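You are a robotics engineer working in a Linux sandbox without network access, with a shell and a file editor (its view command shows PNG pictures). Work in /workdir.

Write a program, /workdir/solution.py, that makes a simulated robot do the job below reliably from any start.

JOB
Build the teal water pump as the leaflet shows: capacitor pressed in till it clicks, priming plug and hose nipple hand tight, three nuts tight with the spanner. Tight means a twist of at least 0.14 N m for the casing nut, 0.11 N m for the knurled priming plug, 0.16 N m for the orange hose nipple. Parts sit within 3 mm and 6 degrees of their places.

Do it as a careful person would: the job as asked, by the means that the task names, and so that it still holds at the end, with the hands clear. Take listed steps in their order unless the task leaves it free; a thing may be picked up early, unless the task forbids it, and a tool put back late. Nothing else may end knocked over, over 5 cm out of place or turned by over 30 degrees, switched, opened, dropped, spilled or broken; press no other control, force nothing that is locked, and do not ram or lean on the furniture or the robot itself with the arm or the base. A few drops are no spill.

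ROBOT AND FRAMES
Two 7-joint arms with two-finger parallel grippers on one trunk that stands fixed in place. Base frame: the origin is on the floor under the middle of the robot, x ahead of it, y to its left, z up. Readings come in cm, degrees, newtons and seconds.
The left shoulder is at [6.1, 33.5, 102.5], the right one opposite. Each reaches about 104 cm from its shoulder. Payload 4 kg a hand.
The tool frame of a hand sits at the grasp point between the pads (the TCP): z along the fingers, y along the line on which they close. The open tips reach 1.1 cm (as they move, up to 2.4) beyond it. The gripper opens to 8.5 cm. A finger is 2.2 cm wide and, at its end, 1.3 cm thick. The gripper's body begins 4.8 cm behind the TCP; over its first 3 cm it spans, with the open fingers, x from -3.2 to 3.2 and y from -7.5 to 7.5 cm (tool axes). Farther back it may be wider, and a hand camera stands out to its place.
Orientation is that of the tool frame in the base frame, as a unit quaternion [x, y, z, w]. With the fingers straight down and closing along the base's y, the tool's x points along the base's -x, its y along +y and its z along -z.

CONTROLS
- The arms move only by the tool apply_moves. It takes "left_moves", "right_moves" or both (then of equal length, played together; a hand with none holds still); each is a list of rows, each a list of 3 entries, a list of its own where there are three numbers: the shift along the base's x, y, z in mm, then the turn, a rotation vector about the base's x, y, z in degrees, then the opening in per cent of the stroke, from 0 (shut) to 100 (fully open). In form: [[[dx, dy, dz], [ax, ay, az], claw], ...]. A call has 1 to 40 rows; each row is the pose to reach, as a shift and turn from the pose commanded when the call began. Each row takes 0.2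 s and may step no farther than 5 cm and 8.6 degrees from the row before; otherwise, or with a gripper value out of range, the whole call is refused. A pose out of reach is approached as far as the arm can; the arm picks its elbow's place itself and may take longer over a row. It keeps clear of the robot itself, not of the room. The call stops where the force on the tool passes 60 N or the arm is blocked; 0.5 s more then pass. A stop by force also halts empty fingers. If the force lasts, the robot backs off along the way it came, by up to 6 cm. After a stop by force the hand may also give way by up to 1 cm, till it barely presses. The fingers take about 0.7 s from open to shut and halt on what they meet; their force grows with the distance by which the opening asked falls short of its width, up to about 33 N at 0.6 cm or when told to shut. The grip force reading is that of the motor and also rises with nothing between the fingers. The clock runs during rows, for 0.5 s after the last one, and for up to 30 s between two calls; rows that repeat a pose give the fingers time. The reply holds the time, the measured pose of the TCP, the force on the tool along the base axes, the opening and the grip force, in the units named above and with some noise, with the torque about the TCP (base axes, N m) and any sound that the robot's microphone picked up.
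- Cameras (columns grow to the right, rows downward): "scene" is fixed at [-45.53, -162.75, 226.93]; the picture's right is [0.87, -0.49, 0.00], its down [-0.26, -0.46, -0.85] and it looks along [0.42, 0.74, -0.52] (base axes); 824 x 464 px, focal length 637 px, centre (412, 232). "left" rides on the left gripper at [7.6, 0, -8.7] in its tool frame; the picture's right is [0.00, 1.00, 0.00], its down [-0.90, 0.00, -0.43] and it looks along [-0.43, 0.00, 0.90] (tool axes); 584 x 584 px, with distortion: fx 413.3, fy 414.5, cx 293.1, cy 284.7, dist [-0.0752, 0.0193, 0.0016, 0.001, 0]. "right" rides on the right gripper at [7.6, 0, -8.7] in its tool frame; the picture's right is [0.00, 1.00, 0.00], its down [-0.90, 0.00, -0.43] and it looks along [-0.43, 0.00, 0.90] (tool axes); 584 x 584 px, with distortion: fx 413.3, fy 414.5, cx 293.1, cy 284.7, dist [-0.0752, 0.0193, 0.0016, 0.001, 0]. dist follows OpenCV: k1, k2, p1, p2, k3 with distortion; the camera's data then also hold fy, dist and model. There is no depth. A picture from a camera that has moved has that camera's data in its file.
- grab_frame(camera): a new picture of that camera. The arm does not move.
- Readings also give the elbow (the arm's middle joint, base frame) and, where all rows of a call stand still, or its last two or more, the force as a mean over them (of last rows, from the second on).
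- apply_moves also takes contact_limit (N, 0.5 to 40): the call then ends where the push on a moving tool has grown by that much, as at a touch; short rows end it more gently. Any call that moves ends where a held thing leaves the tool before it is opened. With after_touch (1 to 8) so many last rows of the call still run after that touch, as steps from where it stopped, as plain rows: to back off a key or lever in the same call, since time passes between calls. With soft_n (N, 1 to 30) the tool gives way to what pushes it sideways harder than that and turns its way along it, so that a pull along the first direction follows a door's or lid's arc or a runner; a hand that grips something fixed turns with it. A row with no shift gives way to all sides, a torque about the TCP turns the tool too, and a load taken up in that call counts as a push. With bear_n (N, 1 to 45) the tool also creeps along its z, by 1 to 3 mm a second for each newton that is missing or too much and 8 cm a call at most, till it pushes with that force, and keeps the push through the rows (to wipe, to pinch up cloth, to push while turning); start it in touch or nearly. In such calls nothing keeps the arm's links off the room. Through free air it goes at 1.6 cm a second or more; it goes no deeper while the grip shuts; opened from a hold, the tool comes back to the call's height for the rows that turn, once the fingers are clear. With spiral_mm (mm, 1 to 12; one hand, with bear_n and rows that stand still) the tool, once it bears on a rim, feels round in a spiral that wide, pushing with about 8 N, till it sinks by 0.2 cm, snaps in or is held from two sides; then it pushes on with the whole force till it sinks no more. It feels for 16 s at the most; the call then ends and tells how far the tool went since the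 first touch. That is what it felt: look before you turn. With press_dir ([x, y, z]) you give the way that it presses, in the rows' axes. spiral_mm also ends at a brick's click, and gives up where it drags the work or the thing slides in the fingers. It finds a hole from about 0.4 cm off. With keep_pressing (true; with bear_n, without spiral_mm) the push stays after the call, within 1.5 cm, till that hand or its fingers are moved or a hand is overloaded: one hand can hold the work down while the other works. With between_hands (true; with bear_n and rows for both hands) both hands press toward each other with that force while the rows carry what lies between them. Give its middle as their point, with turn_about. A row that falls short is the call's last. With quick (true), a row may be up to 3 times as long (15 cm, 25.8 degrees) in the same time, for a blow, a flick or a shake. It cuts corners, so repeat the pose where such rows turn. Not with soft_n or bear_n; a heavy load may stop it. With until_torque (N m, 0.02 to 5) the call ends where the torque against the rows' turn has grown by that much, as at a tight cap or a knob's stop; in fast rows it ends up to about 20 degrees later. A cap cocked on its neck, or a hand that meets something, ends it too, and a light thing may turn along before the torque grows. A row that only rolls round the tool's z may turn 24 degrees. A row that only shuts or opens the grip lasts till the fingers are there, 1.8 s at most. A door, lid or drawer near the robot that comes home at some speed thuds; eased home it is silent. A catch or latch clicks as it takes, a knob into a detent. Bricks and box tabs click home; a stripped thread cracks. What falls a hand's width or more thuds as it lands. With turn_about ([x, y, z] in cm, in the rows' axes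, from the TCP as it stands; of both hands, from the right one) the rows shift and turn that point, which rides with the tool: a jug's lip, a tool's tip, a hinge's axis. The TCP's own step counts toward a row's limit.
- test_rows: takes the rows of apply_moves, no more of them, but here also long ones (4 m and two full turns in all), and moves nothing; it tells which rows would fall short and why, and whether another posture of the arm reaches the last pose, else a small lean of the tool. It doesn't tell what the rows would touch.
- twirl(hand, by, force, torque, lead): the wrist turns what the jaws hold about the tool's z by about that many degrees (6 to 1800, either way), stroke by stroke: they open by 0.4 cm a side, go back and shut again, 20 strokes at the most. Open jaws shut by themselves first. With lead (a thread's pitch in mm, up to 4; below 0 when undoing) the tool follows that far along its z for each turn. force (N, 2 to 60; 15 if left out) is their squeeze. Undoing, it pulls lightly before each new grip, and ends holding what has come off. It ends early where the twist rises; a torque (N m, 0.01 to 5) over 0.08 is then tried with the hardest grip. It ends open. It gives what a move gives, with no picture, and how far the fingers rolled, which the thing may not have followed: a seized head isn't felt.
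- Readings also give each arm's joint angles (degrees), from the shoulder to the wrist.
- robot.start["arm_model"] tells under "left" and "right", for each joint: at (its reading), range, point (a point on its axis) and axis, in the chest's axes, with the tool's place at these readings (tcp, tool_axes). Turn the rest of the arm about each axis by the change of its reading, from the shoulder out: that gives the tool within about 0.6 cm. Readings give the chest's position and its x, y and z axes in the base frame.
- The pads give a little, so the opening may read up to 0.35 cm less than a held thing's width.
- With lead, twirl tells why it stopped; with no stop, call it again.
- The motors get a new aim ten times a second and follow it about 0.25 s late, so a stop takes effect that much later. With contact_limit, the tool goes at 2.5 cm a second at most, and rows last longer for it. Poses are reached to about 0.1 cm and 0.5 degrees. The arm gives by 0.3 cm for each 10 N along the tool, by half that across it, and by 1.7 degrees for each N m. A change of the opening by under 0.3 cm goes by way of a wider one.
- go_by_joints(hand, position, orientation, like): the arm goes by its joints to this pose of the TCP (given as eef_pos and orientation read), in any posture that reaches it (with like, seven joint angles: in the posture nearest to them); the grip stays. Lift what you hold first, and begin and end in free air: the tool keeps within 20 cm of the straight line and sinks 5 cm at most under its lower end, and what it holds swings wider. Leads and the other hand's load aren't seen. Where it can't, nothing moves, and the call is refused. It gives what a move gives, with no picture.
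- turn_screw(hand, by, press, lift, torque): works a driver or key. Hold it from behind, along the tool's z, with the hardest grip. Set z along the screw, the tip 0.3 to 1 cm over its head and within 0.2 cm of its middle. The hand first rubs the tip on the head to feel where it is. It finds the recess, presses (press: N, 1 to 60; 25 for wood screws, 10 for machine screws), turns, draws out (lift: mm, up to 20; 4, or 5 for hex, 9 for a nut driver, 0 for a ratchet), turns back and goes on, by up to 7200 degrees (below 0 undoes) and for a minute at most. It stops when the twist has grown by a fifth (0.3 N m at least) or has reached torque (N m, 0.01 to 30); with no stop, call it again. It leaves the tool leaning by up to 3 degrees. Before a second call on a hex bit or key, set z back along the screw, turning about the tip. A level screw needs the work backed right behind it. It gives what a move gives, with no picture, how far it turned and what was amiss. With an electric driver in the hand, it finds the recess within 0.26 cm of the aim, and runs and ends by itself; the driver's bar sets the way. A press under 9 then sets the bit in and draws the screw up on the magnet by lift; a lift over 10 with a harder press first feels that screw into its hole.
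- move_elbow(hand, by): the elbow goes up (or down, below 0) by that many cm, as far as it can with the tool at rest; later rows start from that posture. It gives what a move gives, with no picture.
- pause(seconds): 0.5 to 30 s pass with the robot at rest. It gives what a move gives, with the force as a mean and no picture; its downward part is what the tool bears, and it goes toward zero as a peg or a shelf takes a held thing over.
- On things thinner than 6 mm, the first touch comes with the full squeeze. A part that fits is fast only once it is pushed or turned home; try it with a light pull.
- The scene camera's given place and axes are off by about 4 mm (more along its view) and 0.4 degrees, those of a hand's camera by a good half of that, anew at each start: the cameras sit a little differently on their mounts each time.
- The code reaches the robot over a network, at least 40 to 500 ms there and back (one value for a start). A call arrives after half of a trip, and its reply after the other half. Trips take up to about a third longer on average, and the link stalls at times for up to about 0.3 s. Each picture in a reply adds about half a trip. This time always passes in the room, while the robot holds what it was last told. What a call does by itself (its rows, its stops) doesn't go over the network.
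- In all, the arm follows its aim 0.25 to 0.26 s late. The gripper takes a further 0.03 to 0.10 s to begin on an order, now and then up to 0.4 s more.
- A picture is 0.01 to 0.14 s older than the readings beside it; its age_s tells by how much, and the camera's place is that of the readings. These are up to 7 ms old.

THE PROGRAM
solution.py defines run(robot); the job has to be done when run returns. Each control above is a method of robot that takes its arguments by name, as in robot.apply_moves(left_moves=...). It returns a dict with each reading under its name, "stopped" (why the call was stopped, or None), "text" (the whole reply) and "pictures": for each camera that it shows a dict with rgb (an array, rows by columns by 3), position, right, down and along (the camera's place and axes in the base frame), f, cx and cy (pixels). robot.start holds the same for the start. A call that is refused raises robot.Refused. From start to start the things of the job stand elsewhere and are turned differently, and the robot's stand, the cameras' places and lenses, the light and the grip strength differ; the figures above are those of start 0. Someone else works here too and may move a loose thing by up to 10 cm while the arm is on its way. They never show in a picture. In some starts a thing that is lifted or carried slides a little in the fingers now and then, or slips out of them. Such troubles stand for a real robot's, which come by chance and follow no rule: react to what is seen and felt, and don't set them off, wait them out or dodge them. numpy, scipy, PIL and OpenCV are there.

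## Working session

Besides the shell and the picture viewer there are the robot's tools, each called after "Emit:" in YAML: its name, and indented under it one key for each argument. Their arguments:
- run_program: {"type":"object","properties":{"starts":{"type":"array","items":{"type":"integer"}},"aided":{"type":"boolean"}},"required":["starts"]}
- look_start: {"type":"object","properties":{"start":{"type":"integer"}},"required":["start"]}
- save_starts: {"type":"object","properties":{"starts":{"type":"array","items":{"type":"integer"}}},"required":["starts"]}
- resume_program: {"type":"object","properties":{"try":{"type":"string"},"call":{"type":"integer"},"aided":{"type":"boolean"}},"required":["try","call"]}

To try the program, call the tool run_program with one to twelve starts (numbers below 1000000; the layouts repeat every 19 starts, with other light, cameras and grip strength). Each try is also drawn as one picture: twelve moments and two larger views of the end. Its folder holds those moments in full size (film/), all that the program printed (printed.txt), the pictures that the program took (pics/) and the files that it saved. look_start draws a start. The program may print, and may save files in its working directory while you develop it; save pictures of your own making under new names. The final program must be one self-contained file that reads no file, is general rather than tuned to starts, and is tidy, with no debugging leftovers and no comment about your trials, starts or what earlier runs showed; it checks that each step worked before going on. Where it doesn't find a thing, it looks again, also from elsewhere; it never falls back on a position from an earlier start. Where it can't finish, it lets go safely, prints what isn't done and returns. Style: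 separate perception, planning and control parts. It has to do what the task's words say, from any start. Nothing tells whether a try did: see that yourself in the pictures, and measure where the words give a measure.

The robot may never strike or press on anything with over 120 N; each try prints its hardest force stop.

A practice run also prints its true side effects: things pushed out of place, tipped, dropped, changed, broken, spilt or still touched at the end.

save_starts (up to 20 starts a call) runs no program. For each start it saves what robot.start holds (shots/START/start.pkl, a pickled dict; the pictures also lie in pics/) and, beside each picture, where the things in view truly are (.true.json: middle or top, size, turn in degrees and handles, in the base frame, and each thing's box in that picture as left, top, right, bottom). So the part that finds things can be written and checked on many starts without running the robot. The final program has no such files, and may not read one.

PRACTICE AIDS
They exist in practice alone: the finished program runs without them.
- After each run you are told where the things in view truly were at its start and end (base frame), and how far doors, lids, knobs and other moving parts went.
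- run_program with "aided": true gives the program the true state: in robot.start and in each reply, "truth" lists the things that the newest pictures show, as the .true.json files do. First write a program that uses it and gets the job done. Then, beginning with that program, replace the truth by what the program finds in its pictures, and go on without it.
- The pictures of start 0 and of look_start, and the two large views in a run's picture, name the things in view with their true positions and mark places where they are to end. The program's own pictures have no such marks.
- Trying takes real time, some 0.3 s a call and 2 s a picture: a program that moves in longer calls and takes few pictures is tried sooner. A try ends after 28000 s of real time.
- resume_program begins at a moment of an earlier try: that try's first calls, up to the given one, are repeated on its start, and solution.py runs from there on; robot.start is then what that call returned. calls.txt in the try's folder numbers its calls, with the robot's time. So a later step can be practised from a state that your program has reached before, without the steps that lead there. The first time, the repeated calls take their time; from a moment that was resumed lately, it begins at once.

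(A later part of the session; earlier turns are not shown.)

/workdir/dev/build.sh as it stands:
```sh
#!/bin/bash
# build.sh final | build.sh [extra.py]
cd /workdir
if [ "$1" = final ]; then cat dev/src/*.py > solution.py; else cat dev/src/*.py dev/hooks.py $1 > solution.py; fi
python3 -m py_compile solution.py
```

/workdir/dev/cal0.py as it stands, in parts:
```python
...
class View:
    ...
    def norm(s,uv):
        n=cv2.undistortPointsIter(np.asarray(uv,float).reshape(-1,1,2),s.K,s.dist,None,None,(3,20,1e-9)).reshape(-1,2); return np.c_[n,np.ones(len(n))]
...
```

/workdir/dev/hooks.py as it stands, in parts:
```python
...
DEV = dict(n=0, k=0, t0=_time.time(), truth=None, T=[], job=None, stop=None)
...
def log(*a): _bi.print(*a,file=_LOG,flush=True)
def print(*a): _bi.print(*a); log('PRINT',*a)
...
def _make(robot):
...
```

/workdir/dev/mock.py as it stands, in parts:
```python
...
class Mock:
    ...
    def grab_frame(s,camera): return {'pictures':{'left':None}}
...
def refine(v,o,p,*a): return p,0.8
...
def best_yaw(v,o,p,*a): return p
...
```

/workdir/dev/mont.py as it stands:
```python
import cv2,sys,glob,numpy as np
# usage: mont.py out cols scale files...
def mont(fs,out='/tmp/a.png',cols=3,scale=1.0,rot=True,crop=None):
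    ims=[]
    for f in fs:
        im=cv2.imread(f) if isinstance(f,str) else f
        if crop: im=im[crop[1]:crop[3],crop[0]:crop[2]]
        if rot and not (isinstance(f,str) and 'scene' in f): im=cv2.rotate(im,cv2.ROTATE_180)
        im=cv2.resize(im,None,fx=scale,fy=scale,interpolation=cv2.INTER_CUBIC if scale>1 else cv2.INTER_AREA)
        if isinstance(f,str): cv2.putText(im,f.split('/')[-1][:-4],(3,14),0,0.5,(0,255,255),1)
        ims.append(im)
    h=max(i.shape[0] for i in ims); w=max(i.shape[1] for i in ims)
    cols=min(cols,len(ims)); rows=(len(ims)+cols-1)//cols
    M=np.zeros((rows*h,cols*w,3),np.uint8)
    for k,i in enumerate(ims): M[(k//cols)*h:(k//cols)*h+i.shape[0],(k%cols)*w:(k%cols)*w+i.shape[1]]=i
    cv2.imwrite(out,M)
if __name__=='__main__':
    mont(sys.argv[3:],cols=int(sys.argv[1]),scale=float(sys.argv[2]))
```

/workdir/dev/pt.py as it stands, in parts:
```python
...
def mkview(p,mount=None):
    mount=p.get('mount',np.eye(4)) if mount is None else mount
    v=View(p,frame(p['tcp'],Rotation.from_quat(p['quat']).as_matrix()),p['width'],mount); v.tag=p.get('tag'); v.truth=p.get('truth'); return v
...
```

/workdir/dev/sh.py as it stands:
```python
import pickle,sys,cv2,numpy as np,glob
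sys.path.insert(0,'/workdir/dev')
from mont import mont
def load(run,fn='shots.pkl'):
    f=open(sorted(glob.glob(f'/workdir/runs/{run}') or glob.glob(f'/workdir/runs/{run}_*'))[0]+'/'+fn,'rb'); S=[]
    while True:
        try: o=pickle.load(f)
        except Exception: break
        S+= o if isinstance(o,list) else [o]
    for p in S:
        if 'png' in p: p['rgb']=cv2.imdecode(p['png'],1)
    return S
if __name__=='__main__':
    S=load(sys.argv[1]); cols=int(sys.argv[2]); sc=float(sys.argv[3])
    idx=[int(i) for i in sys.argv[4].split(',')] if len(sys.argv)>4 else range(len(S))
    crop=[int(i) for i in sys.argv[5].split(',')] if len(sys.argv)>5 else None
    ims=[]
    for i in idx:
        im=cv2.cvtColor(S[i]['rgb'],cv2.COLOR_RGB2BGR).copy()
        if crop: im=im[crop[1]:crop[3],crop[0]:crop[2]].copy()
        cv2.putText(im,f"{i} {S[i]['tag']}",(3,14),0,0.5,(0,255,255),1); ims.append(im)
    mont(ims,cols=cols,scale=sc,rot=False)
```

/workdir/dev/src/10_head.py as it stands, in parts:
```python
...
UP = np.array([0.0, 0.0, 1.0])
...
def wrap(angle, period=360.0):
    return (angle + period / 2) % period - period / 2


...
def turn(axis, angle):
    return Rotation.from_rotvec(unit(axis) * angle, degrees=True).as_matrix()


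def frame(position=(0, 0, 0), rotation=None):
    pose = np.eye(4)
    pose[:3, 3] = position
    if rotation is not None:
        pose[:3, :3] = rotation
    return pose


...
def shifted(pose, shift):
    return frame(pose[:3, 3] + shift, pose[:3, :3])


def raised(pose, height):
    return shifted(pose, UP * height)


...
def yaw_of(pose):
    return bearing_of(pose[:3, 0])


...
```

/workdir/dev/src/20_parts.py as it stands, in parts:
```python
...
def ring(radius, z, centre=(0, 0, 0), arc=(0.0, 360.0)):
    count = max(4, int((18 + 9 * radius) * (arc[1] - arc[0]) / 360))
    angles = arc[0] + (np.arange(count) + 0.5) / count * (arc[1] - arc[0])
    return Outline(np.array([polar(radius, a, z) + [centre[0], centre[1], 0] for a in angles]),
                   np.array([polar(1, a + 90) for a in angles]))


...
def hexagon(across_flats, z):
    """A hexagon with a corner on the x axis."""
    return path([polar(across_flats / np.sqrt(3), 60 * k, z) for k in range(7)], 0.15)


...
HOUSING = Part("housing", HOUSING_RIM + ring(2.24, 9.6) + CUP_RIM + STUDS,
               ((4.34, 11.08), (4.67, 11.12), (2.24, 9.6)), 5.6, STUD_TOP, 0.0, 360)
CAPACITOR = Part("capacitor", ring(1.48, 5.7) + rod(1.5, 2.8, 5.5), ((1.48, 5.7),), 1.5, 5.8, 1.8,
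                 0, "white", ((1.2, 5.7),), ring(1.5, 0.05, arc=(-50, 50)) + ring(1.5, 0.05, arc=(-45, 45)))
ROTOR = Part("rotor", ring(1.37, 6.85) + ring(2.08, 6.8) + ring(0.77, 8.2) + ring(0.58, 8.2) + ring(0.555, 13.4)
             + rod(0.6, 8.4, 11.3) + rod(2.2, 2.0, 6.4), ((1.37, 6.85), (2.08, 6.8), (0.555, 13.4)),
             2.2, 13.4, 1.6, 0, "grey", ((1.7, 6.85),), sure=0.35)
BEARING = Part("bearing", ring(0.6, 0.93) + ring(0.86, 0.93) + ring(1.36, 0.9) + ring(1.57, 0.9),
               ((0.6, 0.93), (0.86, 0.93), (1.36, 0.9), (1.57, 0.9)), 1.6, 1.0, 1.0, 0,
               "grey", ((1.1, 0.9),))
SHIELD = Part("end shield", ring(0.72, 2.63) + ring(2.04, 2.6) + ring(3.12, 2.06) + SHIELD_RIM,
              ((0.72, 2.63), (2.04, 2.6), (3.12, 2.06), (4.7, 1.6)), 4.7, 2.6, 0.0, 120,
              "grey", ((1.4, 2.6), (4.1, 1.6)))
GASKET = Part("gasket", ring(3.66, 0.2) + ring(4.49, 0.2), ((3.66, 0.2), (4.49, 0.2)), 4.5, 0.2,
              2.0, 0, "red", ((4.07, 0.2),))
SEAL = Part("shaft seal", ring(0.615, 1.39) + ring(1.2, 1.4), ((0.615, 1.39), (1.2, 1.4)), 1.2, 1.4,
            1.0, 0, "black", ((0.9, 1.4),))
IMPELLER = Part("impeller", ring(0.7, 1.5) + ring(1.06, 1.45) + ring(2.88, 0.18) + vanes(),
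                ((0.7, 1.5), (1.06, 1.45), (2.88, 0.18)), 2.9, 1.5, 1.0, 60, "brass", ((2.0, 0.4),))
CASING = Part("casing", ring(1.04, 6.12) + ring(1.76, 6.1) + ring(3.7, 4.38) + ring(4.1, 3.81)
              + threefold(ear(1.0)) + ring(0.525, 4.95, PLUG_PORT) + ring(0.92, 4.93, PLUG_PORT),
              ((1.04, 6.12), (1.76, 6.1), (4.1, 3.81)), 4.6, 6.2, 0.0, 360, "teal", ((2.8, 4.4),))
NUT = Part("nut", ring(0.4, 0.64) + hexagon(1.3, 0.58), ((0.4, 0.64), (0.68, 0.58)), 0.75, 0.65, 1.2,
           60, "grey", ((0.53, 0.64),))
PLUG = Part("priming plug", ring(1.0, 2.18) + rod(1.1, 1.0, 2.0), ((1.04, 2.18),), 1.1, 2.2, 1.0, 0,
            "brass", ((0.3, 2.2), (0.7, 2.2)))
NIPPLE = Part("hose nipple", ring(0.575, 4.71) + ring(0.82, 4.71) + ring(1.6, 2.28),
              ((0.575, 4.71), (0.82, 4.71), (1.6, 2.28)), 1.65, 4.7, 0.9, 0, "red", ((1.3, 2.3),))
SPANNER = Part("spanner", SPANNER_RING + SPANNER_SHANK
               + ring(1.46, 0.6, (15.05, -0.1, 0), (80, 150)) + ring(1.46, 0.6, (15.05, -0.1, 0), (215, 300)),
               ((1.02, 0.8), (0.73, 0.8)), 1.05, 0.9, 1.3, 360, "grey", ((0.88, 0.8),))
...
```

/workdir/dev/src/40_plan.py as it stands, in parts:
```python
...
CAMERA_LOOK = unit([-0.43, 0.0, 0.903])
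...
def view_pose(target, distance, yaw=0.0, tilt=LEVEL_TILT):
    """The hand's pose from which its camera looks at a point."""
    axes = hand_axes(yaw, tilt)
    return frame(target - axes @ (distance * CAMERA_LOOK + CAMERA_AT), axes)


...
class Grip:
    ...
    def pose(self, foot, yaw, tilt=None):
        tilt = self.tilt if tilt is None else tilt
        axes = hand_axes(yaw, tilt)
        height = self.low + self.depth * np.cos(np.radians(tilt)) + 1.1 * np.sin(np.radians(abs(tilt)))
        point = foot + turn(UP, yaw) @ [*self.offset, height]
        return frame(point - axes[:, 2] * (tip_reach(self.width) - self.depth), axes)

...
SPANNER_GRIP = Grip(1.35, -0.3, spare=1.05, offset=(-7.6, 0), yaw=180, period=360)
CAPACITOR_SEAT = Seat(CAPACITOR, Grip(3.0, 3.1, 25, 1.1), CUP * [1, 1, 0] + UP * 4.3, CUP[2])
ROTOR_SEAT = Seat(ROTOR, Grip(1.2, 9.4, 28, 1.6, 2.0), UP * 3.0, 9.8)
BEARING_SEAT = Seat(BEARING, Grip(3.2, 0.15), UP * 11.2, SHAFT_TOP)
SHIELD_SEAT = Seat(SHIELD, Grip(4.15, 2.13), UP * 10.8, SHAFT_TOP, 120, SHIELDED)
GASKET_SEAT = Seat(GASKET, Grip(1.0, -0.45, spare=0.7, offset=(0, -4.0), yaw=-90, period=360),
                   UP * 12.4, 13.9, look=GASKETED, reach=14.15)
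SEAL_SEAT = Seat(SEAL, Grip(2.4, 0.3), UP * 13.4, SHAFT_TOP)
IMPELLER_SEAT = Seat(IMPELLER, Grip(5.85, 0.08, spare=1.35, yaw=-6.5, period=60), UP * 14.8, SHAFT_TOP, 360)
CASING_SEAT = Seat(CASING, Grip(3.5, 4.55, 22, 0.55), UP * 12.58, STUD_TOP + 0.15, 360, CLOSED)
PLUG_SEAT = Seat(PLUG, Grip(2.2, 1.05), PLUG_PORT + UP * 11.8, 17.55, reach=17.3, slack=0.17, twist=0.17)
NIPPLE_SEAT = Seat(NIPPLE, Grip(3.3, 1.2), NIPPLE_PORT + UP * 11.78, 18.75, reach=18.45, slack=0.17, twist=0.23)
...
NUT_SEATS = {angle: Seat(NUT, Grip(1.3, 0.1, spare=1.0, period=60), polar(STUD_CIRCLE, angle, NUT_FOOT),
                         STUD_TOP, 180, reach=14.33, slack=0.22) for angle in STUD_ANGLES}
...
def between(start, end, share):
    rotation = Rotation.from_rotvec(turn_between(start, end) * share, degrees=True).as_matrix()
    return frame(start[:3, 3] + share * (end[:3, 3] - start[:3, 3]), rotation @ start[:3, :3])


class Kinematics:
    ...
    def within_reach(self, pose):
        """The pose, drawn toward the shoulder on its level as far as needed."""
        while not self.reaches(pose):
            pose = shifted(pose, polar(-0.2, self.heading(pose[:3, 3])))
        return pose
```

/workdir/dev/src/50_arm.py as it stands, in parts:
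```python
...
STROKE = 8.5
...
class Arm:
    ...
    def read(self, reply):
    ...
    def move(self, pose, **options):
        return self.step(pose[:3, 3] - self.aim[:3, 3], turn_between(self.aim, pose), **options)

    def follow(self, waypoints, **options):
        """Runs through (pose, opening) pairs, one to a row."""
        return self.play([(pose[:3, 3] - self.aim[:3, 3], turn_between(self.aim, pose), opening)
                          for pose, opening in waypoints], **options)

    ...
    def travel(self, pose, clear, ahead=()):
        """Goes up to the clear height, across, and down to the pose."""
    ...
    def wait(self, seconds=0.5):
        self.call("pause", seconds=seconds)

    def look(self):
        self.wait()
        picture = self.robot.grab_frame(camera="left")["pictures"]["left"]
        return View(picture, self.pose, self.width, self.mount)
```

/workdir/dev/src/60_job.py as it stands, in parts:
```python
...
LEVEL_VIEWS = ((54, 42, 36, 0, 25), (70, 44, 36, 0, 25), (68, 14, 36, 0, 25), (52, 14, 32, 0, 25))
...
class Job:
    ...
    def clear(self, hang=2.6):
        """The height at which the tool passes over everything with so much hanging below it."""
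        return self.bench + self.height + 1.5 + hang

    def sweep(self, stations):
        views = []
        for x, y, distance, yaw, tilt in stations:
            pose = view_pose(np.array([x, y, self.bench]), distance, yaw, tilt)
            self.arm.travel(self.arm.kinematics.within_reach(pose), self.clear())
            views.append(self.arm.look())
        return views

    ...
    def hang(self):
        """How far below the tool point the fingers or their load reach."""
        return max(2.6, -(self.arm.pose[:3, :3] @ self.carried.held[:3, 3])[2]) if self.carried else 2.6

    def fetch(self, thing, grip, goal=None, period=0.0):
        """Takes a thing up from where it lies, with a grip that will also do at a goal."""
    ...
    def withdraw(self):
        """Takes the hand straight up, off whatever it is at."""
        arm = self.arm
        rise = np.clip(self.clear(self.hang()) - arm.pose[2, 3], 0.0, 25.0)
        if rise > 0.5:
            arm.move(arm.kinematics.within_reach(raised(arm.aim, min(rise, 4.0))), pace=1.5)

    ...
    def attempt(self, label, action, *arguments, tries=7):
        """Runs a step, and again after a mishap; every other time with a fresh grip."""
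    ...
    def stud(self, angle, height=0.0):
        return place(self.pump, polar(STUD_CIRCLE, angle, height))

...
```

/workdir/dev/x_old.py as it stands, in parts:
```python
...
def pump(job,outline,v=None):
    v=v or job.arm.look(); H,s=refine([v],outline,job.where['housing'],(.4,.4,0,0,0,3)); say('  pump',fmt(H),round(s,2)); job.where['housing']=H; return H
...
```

View /tmp/a.png

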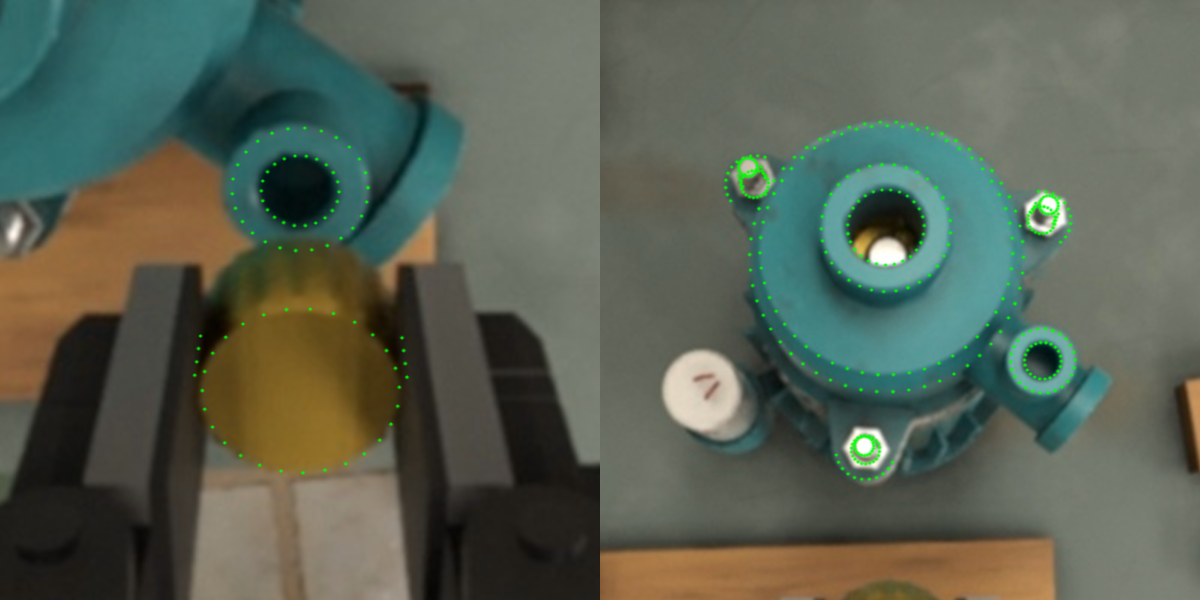

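```bash
cd /workdir; grep -h -m1 "in_place refine" runs/027*/log.txt | cut -c1-120; grep -h -B3 "PRINT.*ring doesn't\|PRINT.*pump is not to be" runs/027_start{0,11,14}/log.txt | cut -c1-200; for s in 3 13; do grep -B1 -m1 "in_place refine" runs/027_start$s/log.txt | head -1 | cut -c1-30; done
```

```text
    in_place refine (66.04,30.13,78.64) y-0.6 l0.4 d[ 0.06 -0.06  0.3 ] dy-0.0 s0.89
    in_place refine (66.20,30.22,78.66) y-0.3 l0.7 d[0.14 0.   0.29] dy-0.0 s0.87
    in_place refine (66.27,30.29,78.73) y-0.3 l0.5 d[ 0.13 -0.03  0.39] dy0.0 s0.87
    in_place refine (66.39,30.26,78.76) y0.3 l0.5 d[0.16 0.01 0.44] dy-0.0 s0.87
    in_place refine (66.16,30.39,78.66) y0.3 l0.5 d[ 0.05 -0.02  0.25] dy-0.0 s0.91
    in_place refine (66.41,30.38,78.77) y0.5 l1.4 d[0.22 0.02 0.42] dy-0.0 s0.86
    in_place refine (66.15,30.25,78.67) y0.9 l0.2 d[ 0.12 -0.01  0.32] dy-0.0 s0.91
    in_place refine (66.21,30.12,78.72) y0.1 l0.4 d[0.16 0.02 0.31] dy-0.0 s0.88
    in_place refine (66.16,30.27,78.63) y-0.1 l0.6 d[0.12 0.04 0.33] dy-0.0 s0.88
#926 apply [4] [-0.0,-0.0,-1.5] r0.0 c0  t1680.2 -> [57.58,33.97,89.57] y24.6 l1.1 F[-1.3,0.1,1.5]M[-1.11,0.12,1.32] T[0.05,-0.12,0.04] w1.39 g32.6 e28 
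    foot_height 13.95
#927 apply [5] [0.0,0.0,12.3] r0.0 c0  t1681.8 -> [57.56,33.96,90.65] y24.6 l1.4 F[0.5,-0.8,0.0] T[0.02,-0.01,0.0] w1.39 g33.0 e29 
PRINT tightening the nuts: the ring doesn't go on
--
#1029 go_by   t1820.0 -> [60.38,30.97,109.71] y30.0 l25.5 F[0.9,0.0,-0.7] T[-0.01,0.02,0.0] w1.39 g32.7 e30 
#1031 picture 136 T spanner [61.0,31.2,108.2] y-149.0 t29
    find_pump detect pump (69.12,33.81,74.04) y25.2 l0.0 s0.07
PRINT tightening the nuts: the pump is not to be found
--
#756 go_by   t1518.8 -> [60.83,30.35,109.66] y29.8 l25.6 F[0.5,0.2,-0.7] T[-0.02,0.02,0.0] w1.36 g32.3 e29 
#758 picture 102 T spanner [61.5,30.6,107.9] y-149.0 t27
    find_pump detect pump (66.33,39.52,74.04) y2.8 l0.0 s0.07
PRINT tightening the nuts: the pump is not to be found
--
#817 go_by   t1607.0 -> [60.79,30.27,109.67] y30.0 l25.6 F[-0.3,-0.6,-0.1] T[-0.01,0.02,0.01] w1.36 g31.4 e29 
#819 picture 110 T spanner [61.4,30.6,107.9] y-149.0 t27
    find_pump detect pump (70.95,33.25,74.04) y-10.0 l0.0 s0.05
PRINT tightening the nuts: the pump is not to be found
--
#835 apply [4] [-0.0,-0.0,-1.5] r0.0 c0  t1698.5 -> [57.57,39.26,89.92] y-20.5 l1.7 F[-1.3,0.0,1.6]M[-1.41,-0.05,1.33] T[-0.08,-0.16,0.04] w1.38 g42.8 e33 
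    foot_height 13.73
#836 apply [5] [0.0,0.0,14.5] r0.0 c0  t1700.3 -> [57.61,39.34,91.22] y-20.4 l2.0 F[0.0,-0.8,-1.0] T[0.02,-0.02,0.02] w1.38 g43.1 e33 
PRINT tightening the nuts: the ring doesn't go on
#72 picture 14 T housing [72.3
#71 picture 14 T capacitor [66
```

```bash
cd /workdir; grep -B22 "PRINT.*pump is not to be" runs/027_start{0,11}/log.txt | grep -E "picture|sight_ring|in_hand|detect" | sed 's/runs.027_//; s/log.txt//; s/ T .*//' | cut -c1-170
```

```text
start0/-#1017 picture 132
start0/-    check_hold in_hand spanner (72.20,31.45,89.07) y-128.9 l0.2 change p[-0.    0.    0.03] r[-0.1  0.1 -0.7] s0.47
start0/-    sight_ring refine (72.20,31.45,89.09) y-128.9 l0.2 d[ 0.   -0.    0.02] dy0.0 s0.46
start0/-    sight_ring refine (72.30,31.38,88.92) y0.0 l0.0 d[-0.01 -0.01  0.  ] dy0.0 s0.64
start0/-    aim_ring sight_ring corner -8.9 askew -0.0 miss [ 0.1  -0.07 -0.16]
start0/-#1021 picture 133
start0/-    sight_ring refine (72.34,31.39,89.13) y-128.9 l0.2 d[-0.01  0.01 -0.02] dy0.0 s0.47
start0/-    sight_ring refine (72.37,31.43,88.92) y0.0 l0.0 d[0.07 0.05 0.  ] dy0.0 s0.33
start0/-    aim_ring sight_ring None
start0/-#1025 picture 134
start0/-    find_pump detect pump (66.60,32.13,74.04) y28.9 l0.0 s0.08 | (71.64,37.51,74.04) y-37.1 l0.0 s0.06
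start0/-#1028 picture 135
start0/-    find_pump detect pump (70.39,36.66,74.04) y49.9 l0.0 s0.12 | (66.68,32.36,74.04) y-32.5 l0.0 s0.07
start0/-#1031 picture 136
start0/-    find_pump detect pump (69.12,33.81,74.04) y25.2 l0.0 s0.07
start11/-#744 picture 98
start11/-    check_hold in_hand spanner (64.85,36.14,89.39) y144.9 l0.7 change p[0.04 0.03 0.12] r[-0.   0.6 -0.4] s0.53
start11/-    sight_ring refine (64.86,36.14,89.40) y144.9 l0.7 d[ 0.   -0.    0.01] dy0.0 s0.63
start11/-    sight_ring refine (64.85,36.11,88.92) y0.0 l0.0 d[-0.02  0.02  0.  ] dy0.0 s0.77
start11/-    aim_ring sight_ring corner 28.8 askew 3.9 miss [-0.01 -0.03 -0.48]
start11/-#748 picture 99
start11/-    sight_ring refine (64.95,36.08,89.28) y-151.5 l0.6 d[ 0.04  0.02 -0.11] dy0.0 s0.53
start11/-    sight_ring refine (65.00,36.06,88.92) y0.0 l0.0 d[ 0.15 -0.05  0.  ] dy0.0 s0.37
start11/-    aim_ring sight_ring None
start11/-#752 picture 100
start11/-    find_pump detect pump (72.60,35.92,74.04) y41.2 l0.0 s0.06 | (67.18,31.17,74.04) y9.8 l0.0 s0.06
start11/-#755 picture 101
start11/-    find_pump detect pump (67.20,31.31,74.04) y-37.6 l0.0 s0.07
start11/-#758 picture 102
start11/-    find_pump detect pump (66.33,39.52,74.04) y2.8 l0.0 s0.07
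start11/-#805 picture 106
start11/-    sight_ring refine (64.83,36.13,89.21) y-150.4 l0.7 d[ 0.02 -0.03 -0.13] dy0.0 s0.51
start11/-    sight_ring refine (64.83,36.14,88.92) y0.0 l0.0 d[-0.06  0.    0.  ] dy0.0 s0.55
start11/-    aim_ring sight_ring corner -28.2 askew 2.2 miss [ 0.01  0.01 -0.29]
start11/-#809 picture 107
start11/-    sight_ring refine (64.84,36.12,89.14) y-148.1 l0.8 d[-0.02 -0.01 -0.02] dy0.0 s0.55
start11/-    sight_ring refine (64.82,36.13,88.92) y0.0 l0.0 d[-0.02 -0.01  0.  ] dy0.0 s0.44
start11/-    aim_ring sight_ring None
start11/-#813 picture 108
start11/-    find_pump detect pump (67.09,31.19,74.04) y31.5 l0.0 s0.07 | (72.59,35.82,74.04) y38.8 l0.0 s0.06
start11/-#816 picture 109
start11/-    find_pump detect pump (67.18,31.34,74.04) y-37.1 l0.0 s0.07
start11/-#819 picture 110
start11/-    find_pump detect pump (70.95,33.25,74.04) y-10.0 l0.0 s0.05
```

```bash
cd /workdir; python3 - <<'E'
exec(open('/workdir/dev/pt.py').read())
ims=[]
for run,idx in (('027_start0',(132,133)),('027_start11',(98,99,106,107))):
    S=load(run)
    for i in idx:
        im=cv2.cvtColor(S[i]['rgb'],cv2.COLOR_RGB2BGR); ims.append(cv2.resize(im[50:170,233:353],None,fx=3,fy=3,interpolation=cv2.INTER_CUBIC))
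ims.append(cv2.resize(cv2.cvtColor(S[100]['rgb'],cv2.COLOR_RGB2BGR),(360,360)))
ims.append(cv2.resize(cv2.cvtColor(S[99]['rgb'],cv2.COLOR_RGB2BGR),(360,360)))
mont(ims,cols=4,scale=0.9,rot=False)
E
```

```text
(no output)
```

View /tmp/a.png

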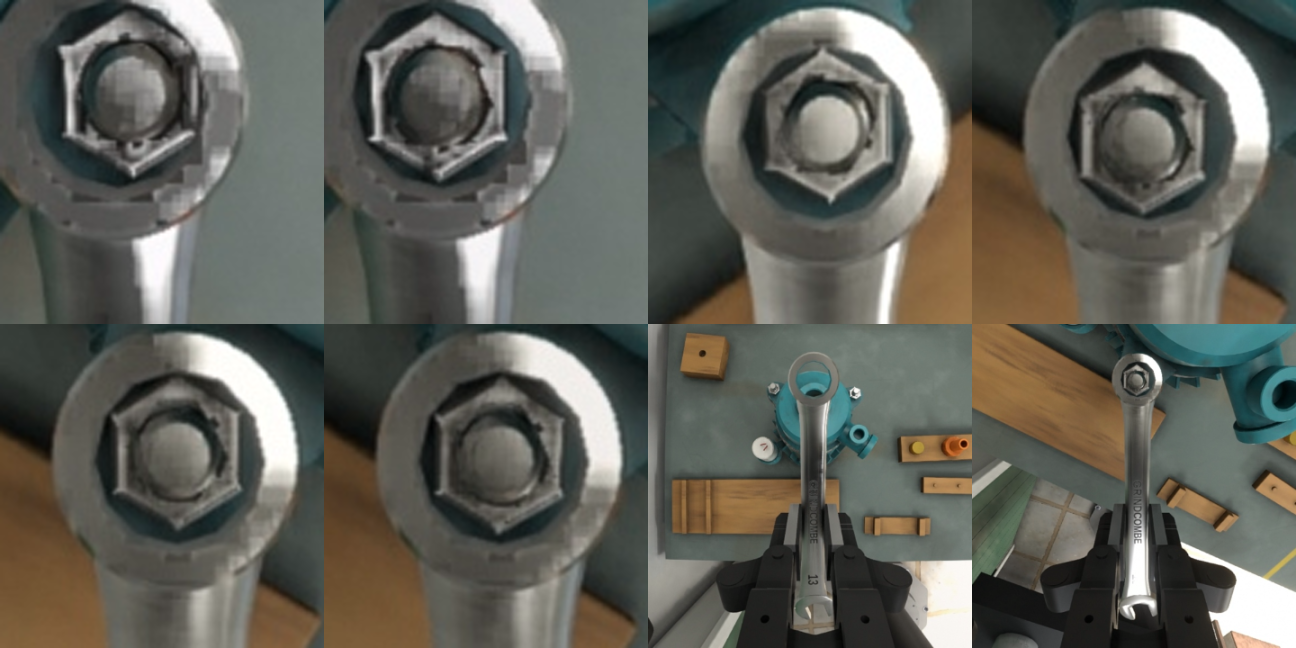

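```bash
cd /workdir; cat > /tmp/r.py <<'E'
exec(open('/workdir/dev/pt.py').read())
import re
rows=[]
for run in ('027_start0','027_start11','027_start14','027_start8','027_start7'):
    S=load(run); L=open(f'/workdir/runs/{run}/log.txt').read().split('\n'); pic=None; buf=[]
    for l in L:
        m=re.match(r'#\d+ picture (\d+)',l)
        if m: pic=int(m[1]); buf=[]
        m=re.match(r'    sight_ring refine \((\S+),(\S+),(\S+)\) y(\S+) .* s(\S+)',l)
        if m: buf.append([float(x) for x in m.groups()])
        if 'aim_ring sight_ring' in l:
            rows.append((run,pic,S[pic],buf[0],buf[1]))
print(len(rows))
out=[]
for run,pic,p,sp,st in rows:
    v=mkview(p); stud=np.array(st[:3]); r=[st[4]]
    res=[]
    for name,o in (('hex.55',hexagon(1.3,0.55)),('hex.55+stud',hexagon(1.3,0.55)+ring(0.39,1.15)),('hex.55+stud+end',hexagon(1.3,0.55)+ring(0.39,1.15)+ring(0.3,1.3)),('hex1.33',hexagon(1.33,0.55))):
        start=best_yaw([v],o,frame(stud-UP*1.3),60,0.05)
        q,s=refine([v],o,start,(0.25,0.25,0,0,0,6)); res.append([s,*((q[:2,3]-sp[:2])@turn(UP,sp[3])[:2,:2]),wrap(yaw_of(q)-sp[3],60)])
    out.append((st[4],res,(stud[:2]-sp[:2])@turn(UP,sp[3])[:2,:2]))
a=np.array([o[1] for o in out]); s0=np.array([o[0] for o in out]); d0=np.array([o[2] for o in out])
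print('old',np.percentile(s0,[0,5,50]))
for k in range(4): print(k,np.percentile(a[:,k,0],[0,5,50]).round(2),'vs old pos',(a[:,k,1:3]-d0).mean(0).round(3),(a[:,k,1:3]-d0).std(0).round(3),np.abs(a[:,k,1:3]-d0).max(0).round(2),'yaw vs 0',wrap(a[:,k,3]-a[:,0,3],60).std().round(2))
pickle.dump((rows,out),open('/tmp/ring.pkl','wb'))
E
python3 /tmp/r.py
```

```text
256
old [0.33 0.62 0.92]
0 [0.35 0.43 0.5 ] vs old pos [-0.006  0.02 ] [0.039 0.028] [0.24 0.14] yaw vs 0 0.0
1 [0.27 0.38 0.42] vs old pos [ 0.006 -0.001] [0.052 0.059] [0.19 0.13] yaw vs 0 3.27
2 [0.29 0.38 0.45] vs old pos [0.002 0.005] [0.013 0.011] [0.12 0.07] yaw vs 0 2.17
3 [0.34 0.39 0.46] vs old pos [-0.002  0.008] [0.055 0.057] [0.21 0.19] yaw vs 0 1.9
```

```bash
cd /workdir; cat > dev/e.py <<'E'
def body(robot):
    job=_make(robot); arm=job.arm; job.attempt('survey', job.survey)
    rng=np.random.default_rng(int(arm.pose[0,3]*1000+job.pump[1,3]*1000))
    def truth_of(name,near):
        tr=robot.r.grab_frame(camera='scene').get('truth'); tr=tr['things'] if isinstance(tr,dict) else tr
        return tr
    NM={HOUSING:'housing',ROTOR:'rotor',BEARING:'bearing',SHIELD:'shield',GASKET:'gasket',SEAL:'seal',IMPELLER:'impeller',CASING:'casing',CAPACITOR:'capacitor',NUT:'nut',PLUG:'plug',NIPPLE:'nipple',SPANNER:'spanner'}
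    seats=[CAPACITOR_SEAT,BEARING_SEAT,SHIELD_SEAT,GASKET_SEAT,SEAL_SEAT,IMPELLER_SEAT,*NUT_SEATS.values(),PLUG_SEAT,NIPPLE_SEAT,CASING_SEAT,None,ROTOR_SEAT]
    for seat in seats:
        part,grip=(seat.part,seat.grip) if seat else (SPANNER,SPANNER_GRIP)
        thing=job.thing(part)
        try:
            job.fetch(thing,grip)
        except Exception as e:
            log('NOFETCH',part.name,e); job.things.remove(thing); job.carried=None; arm.load=0; job.withdraw(); continue
        try:
            arm.load=0; top=arm.kinematics.within_reach(raised(arm.aim,job.clear(job.hang())-arm.aim[2,3])); u=rng.random(); w=arm.width+0.3
            if u<0.7:
                n=6; k=rng.integers(0,n); pts=[(between(arm.aim,top,(i+1)/n),w if i>=k else 0) for i in range(n)]; how=f'rise {k}'
            else:
                arm.move(top); end=shifted(top,np.r_[(job.pump-top)[:2,3]*0.8-[4,0],0]); end=arm.kinematics.within_reach(end)
                n=7; k=rng.integers(0,n); pts=[(between(arm.aim,end,(i+1)/n),w if i>=k else 0) for i in range(n)]; how=f'transit {k}'
            arm.follow(pts+[(pts[-1][0],w)]*3); job.carried=None; arm.wait(3); arm.grip(STROKE)
            home=thing.pose; job.things.remove(thing)
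            arm.travel(arm.kinematics.within_reach(view_pose(np.r_[(home[:2,3]+arm.pose[:2,3])/2,job.bench],42)),job.clear())
            arm.wait(); r=robot.grab_frame(camera='left'); tr=r['truth']; tr=tr['things'] if isinstance(tr,dict) else tr
            c=[t for t in tr if t['name'].split()[-1]==NM[part]]
            if part is NUT:
                known=[t.pose[:2,3] for t in job.things if t.part is NUT and t.pose is not None]+DEV.setdefault('nuts',[])
                c=[t for t in c if all(np.linalg.norm(np.array(t['centre'][:2])-q)>0.4 for q in known)]
                if c: DEV['nuts'].append(np.array(c[0]['centre'][:2]))
            if not c: log('DROP',NM[part],how,'UNSEEN'); continue
            t=c[0]; log('DROP',NM[part],how,'home',np.round(home[:3,3],1),'now',t['centre'],'yaw',t.get('yaw'),'tilt',t.get('tilt'),'z',t['foot_top_z'],'pic',DEV['k'])
            for yaw,tilt in ((0,25.5),(50,0),(-30,50)):
                arm.travel(arm.kinematics.within_reach(view_pose(np.array(t['centre']),22,yaw,tilt)),job.clear()) if tilt==25.5 and False else None
                p=view_pose(np.array(t['centre']),22,yaw,tilt)
                while p[2,3]<job.clear()-2: p=shifted(p,-p[:3,:3]@CAMERA_LOOK)
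                try:
                    arm.travel(arm.kinematics.within_reach(p),job.clear()); arm.look()
                except Exception as e: log('view failed',e)
        except Exception as e:
            log('ERR',_tb.format_exc()); job.carried=None; arm.load=0
            if thing in job.things: job.things.remove(thing)
    log('LEVEL pic',DEV['k']); job.sweep(LEVEL_VIEWS)
DEV['body']=body
E
dev/build.sh dev/e.py
```

```text
(no output)
```

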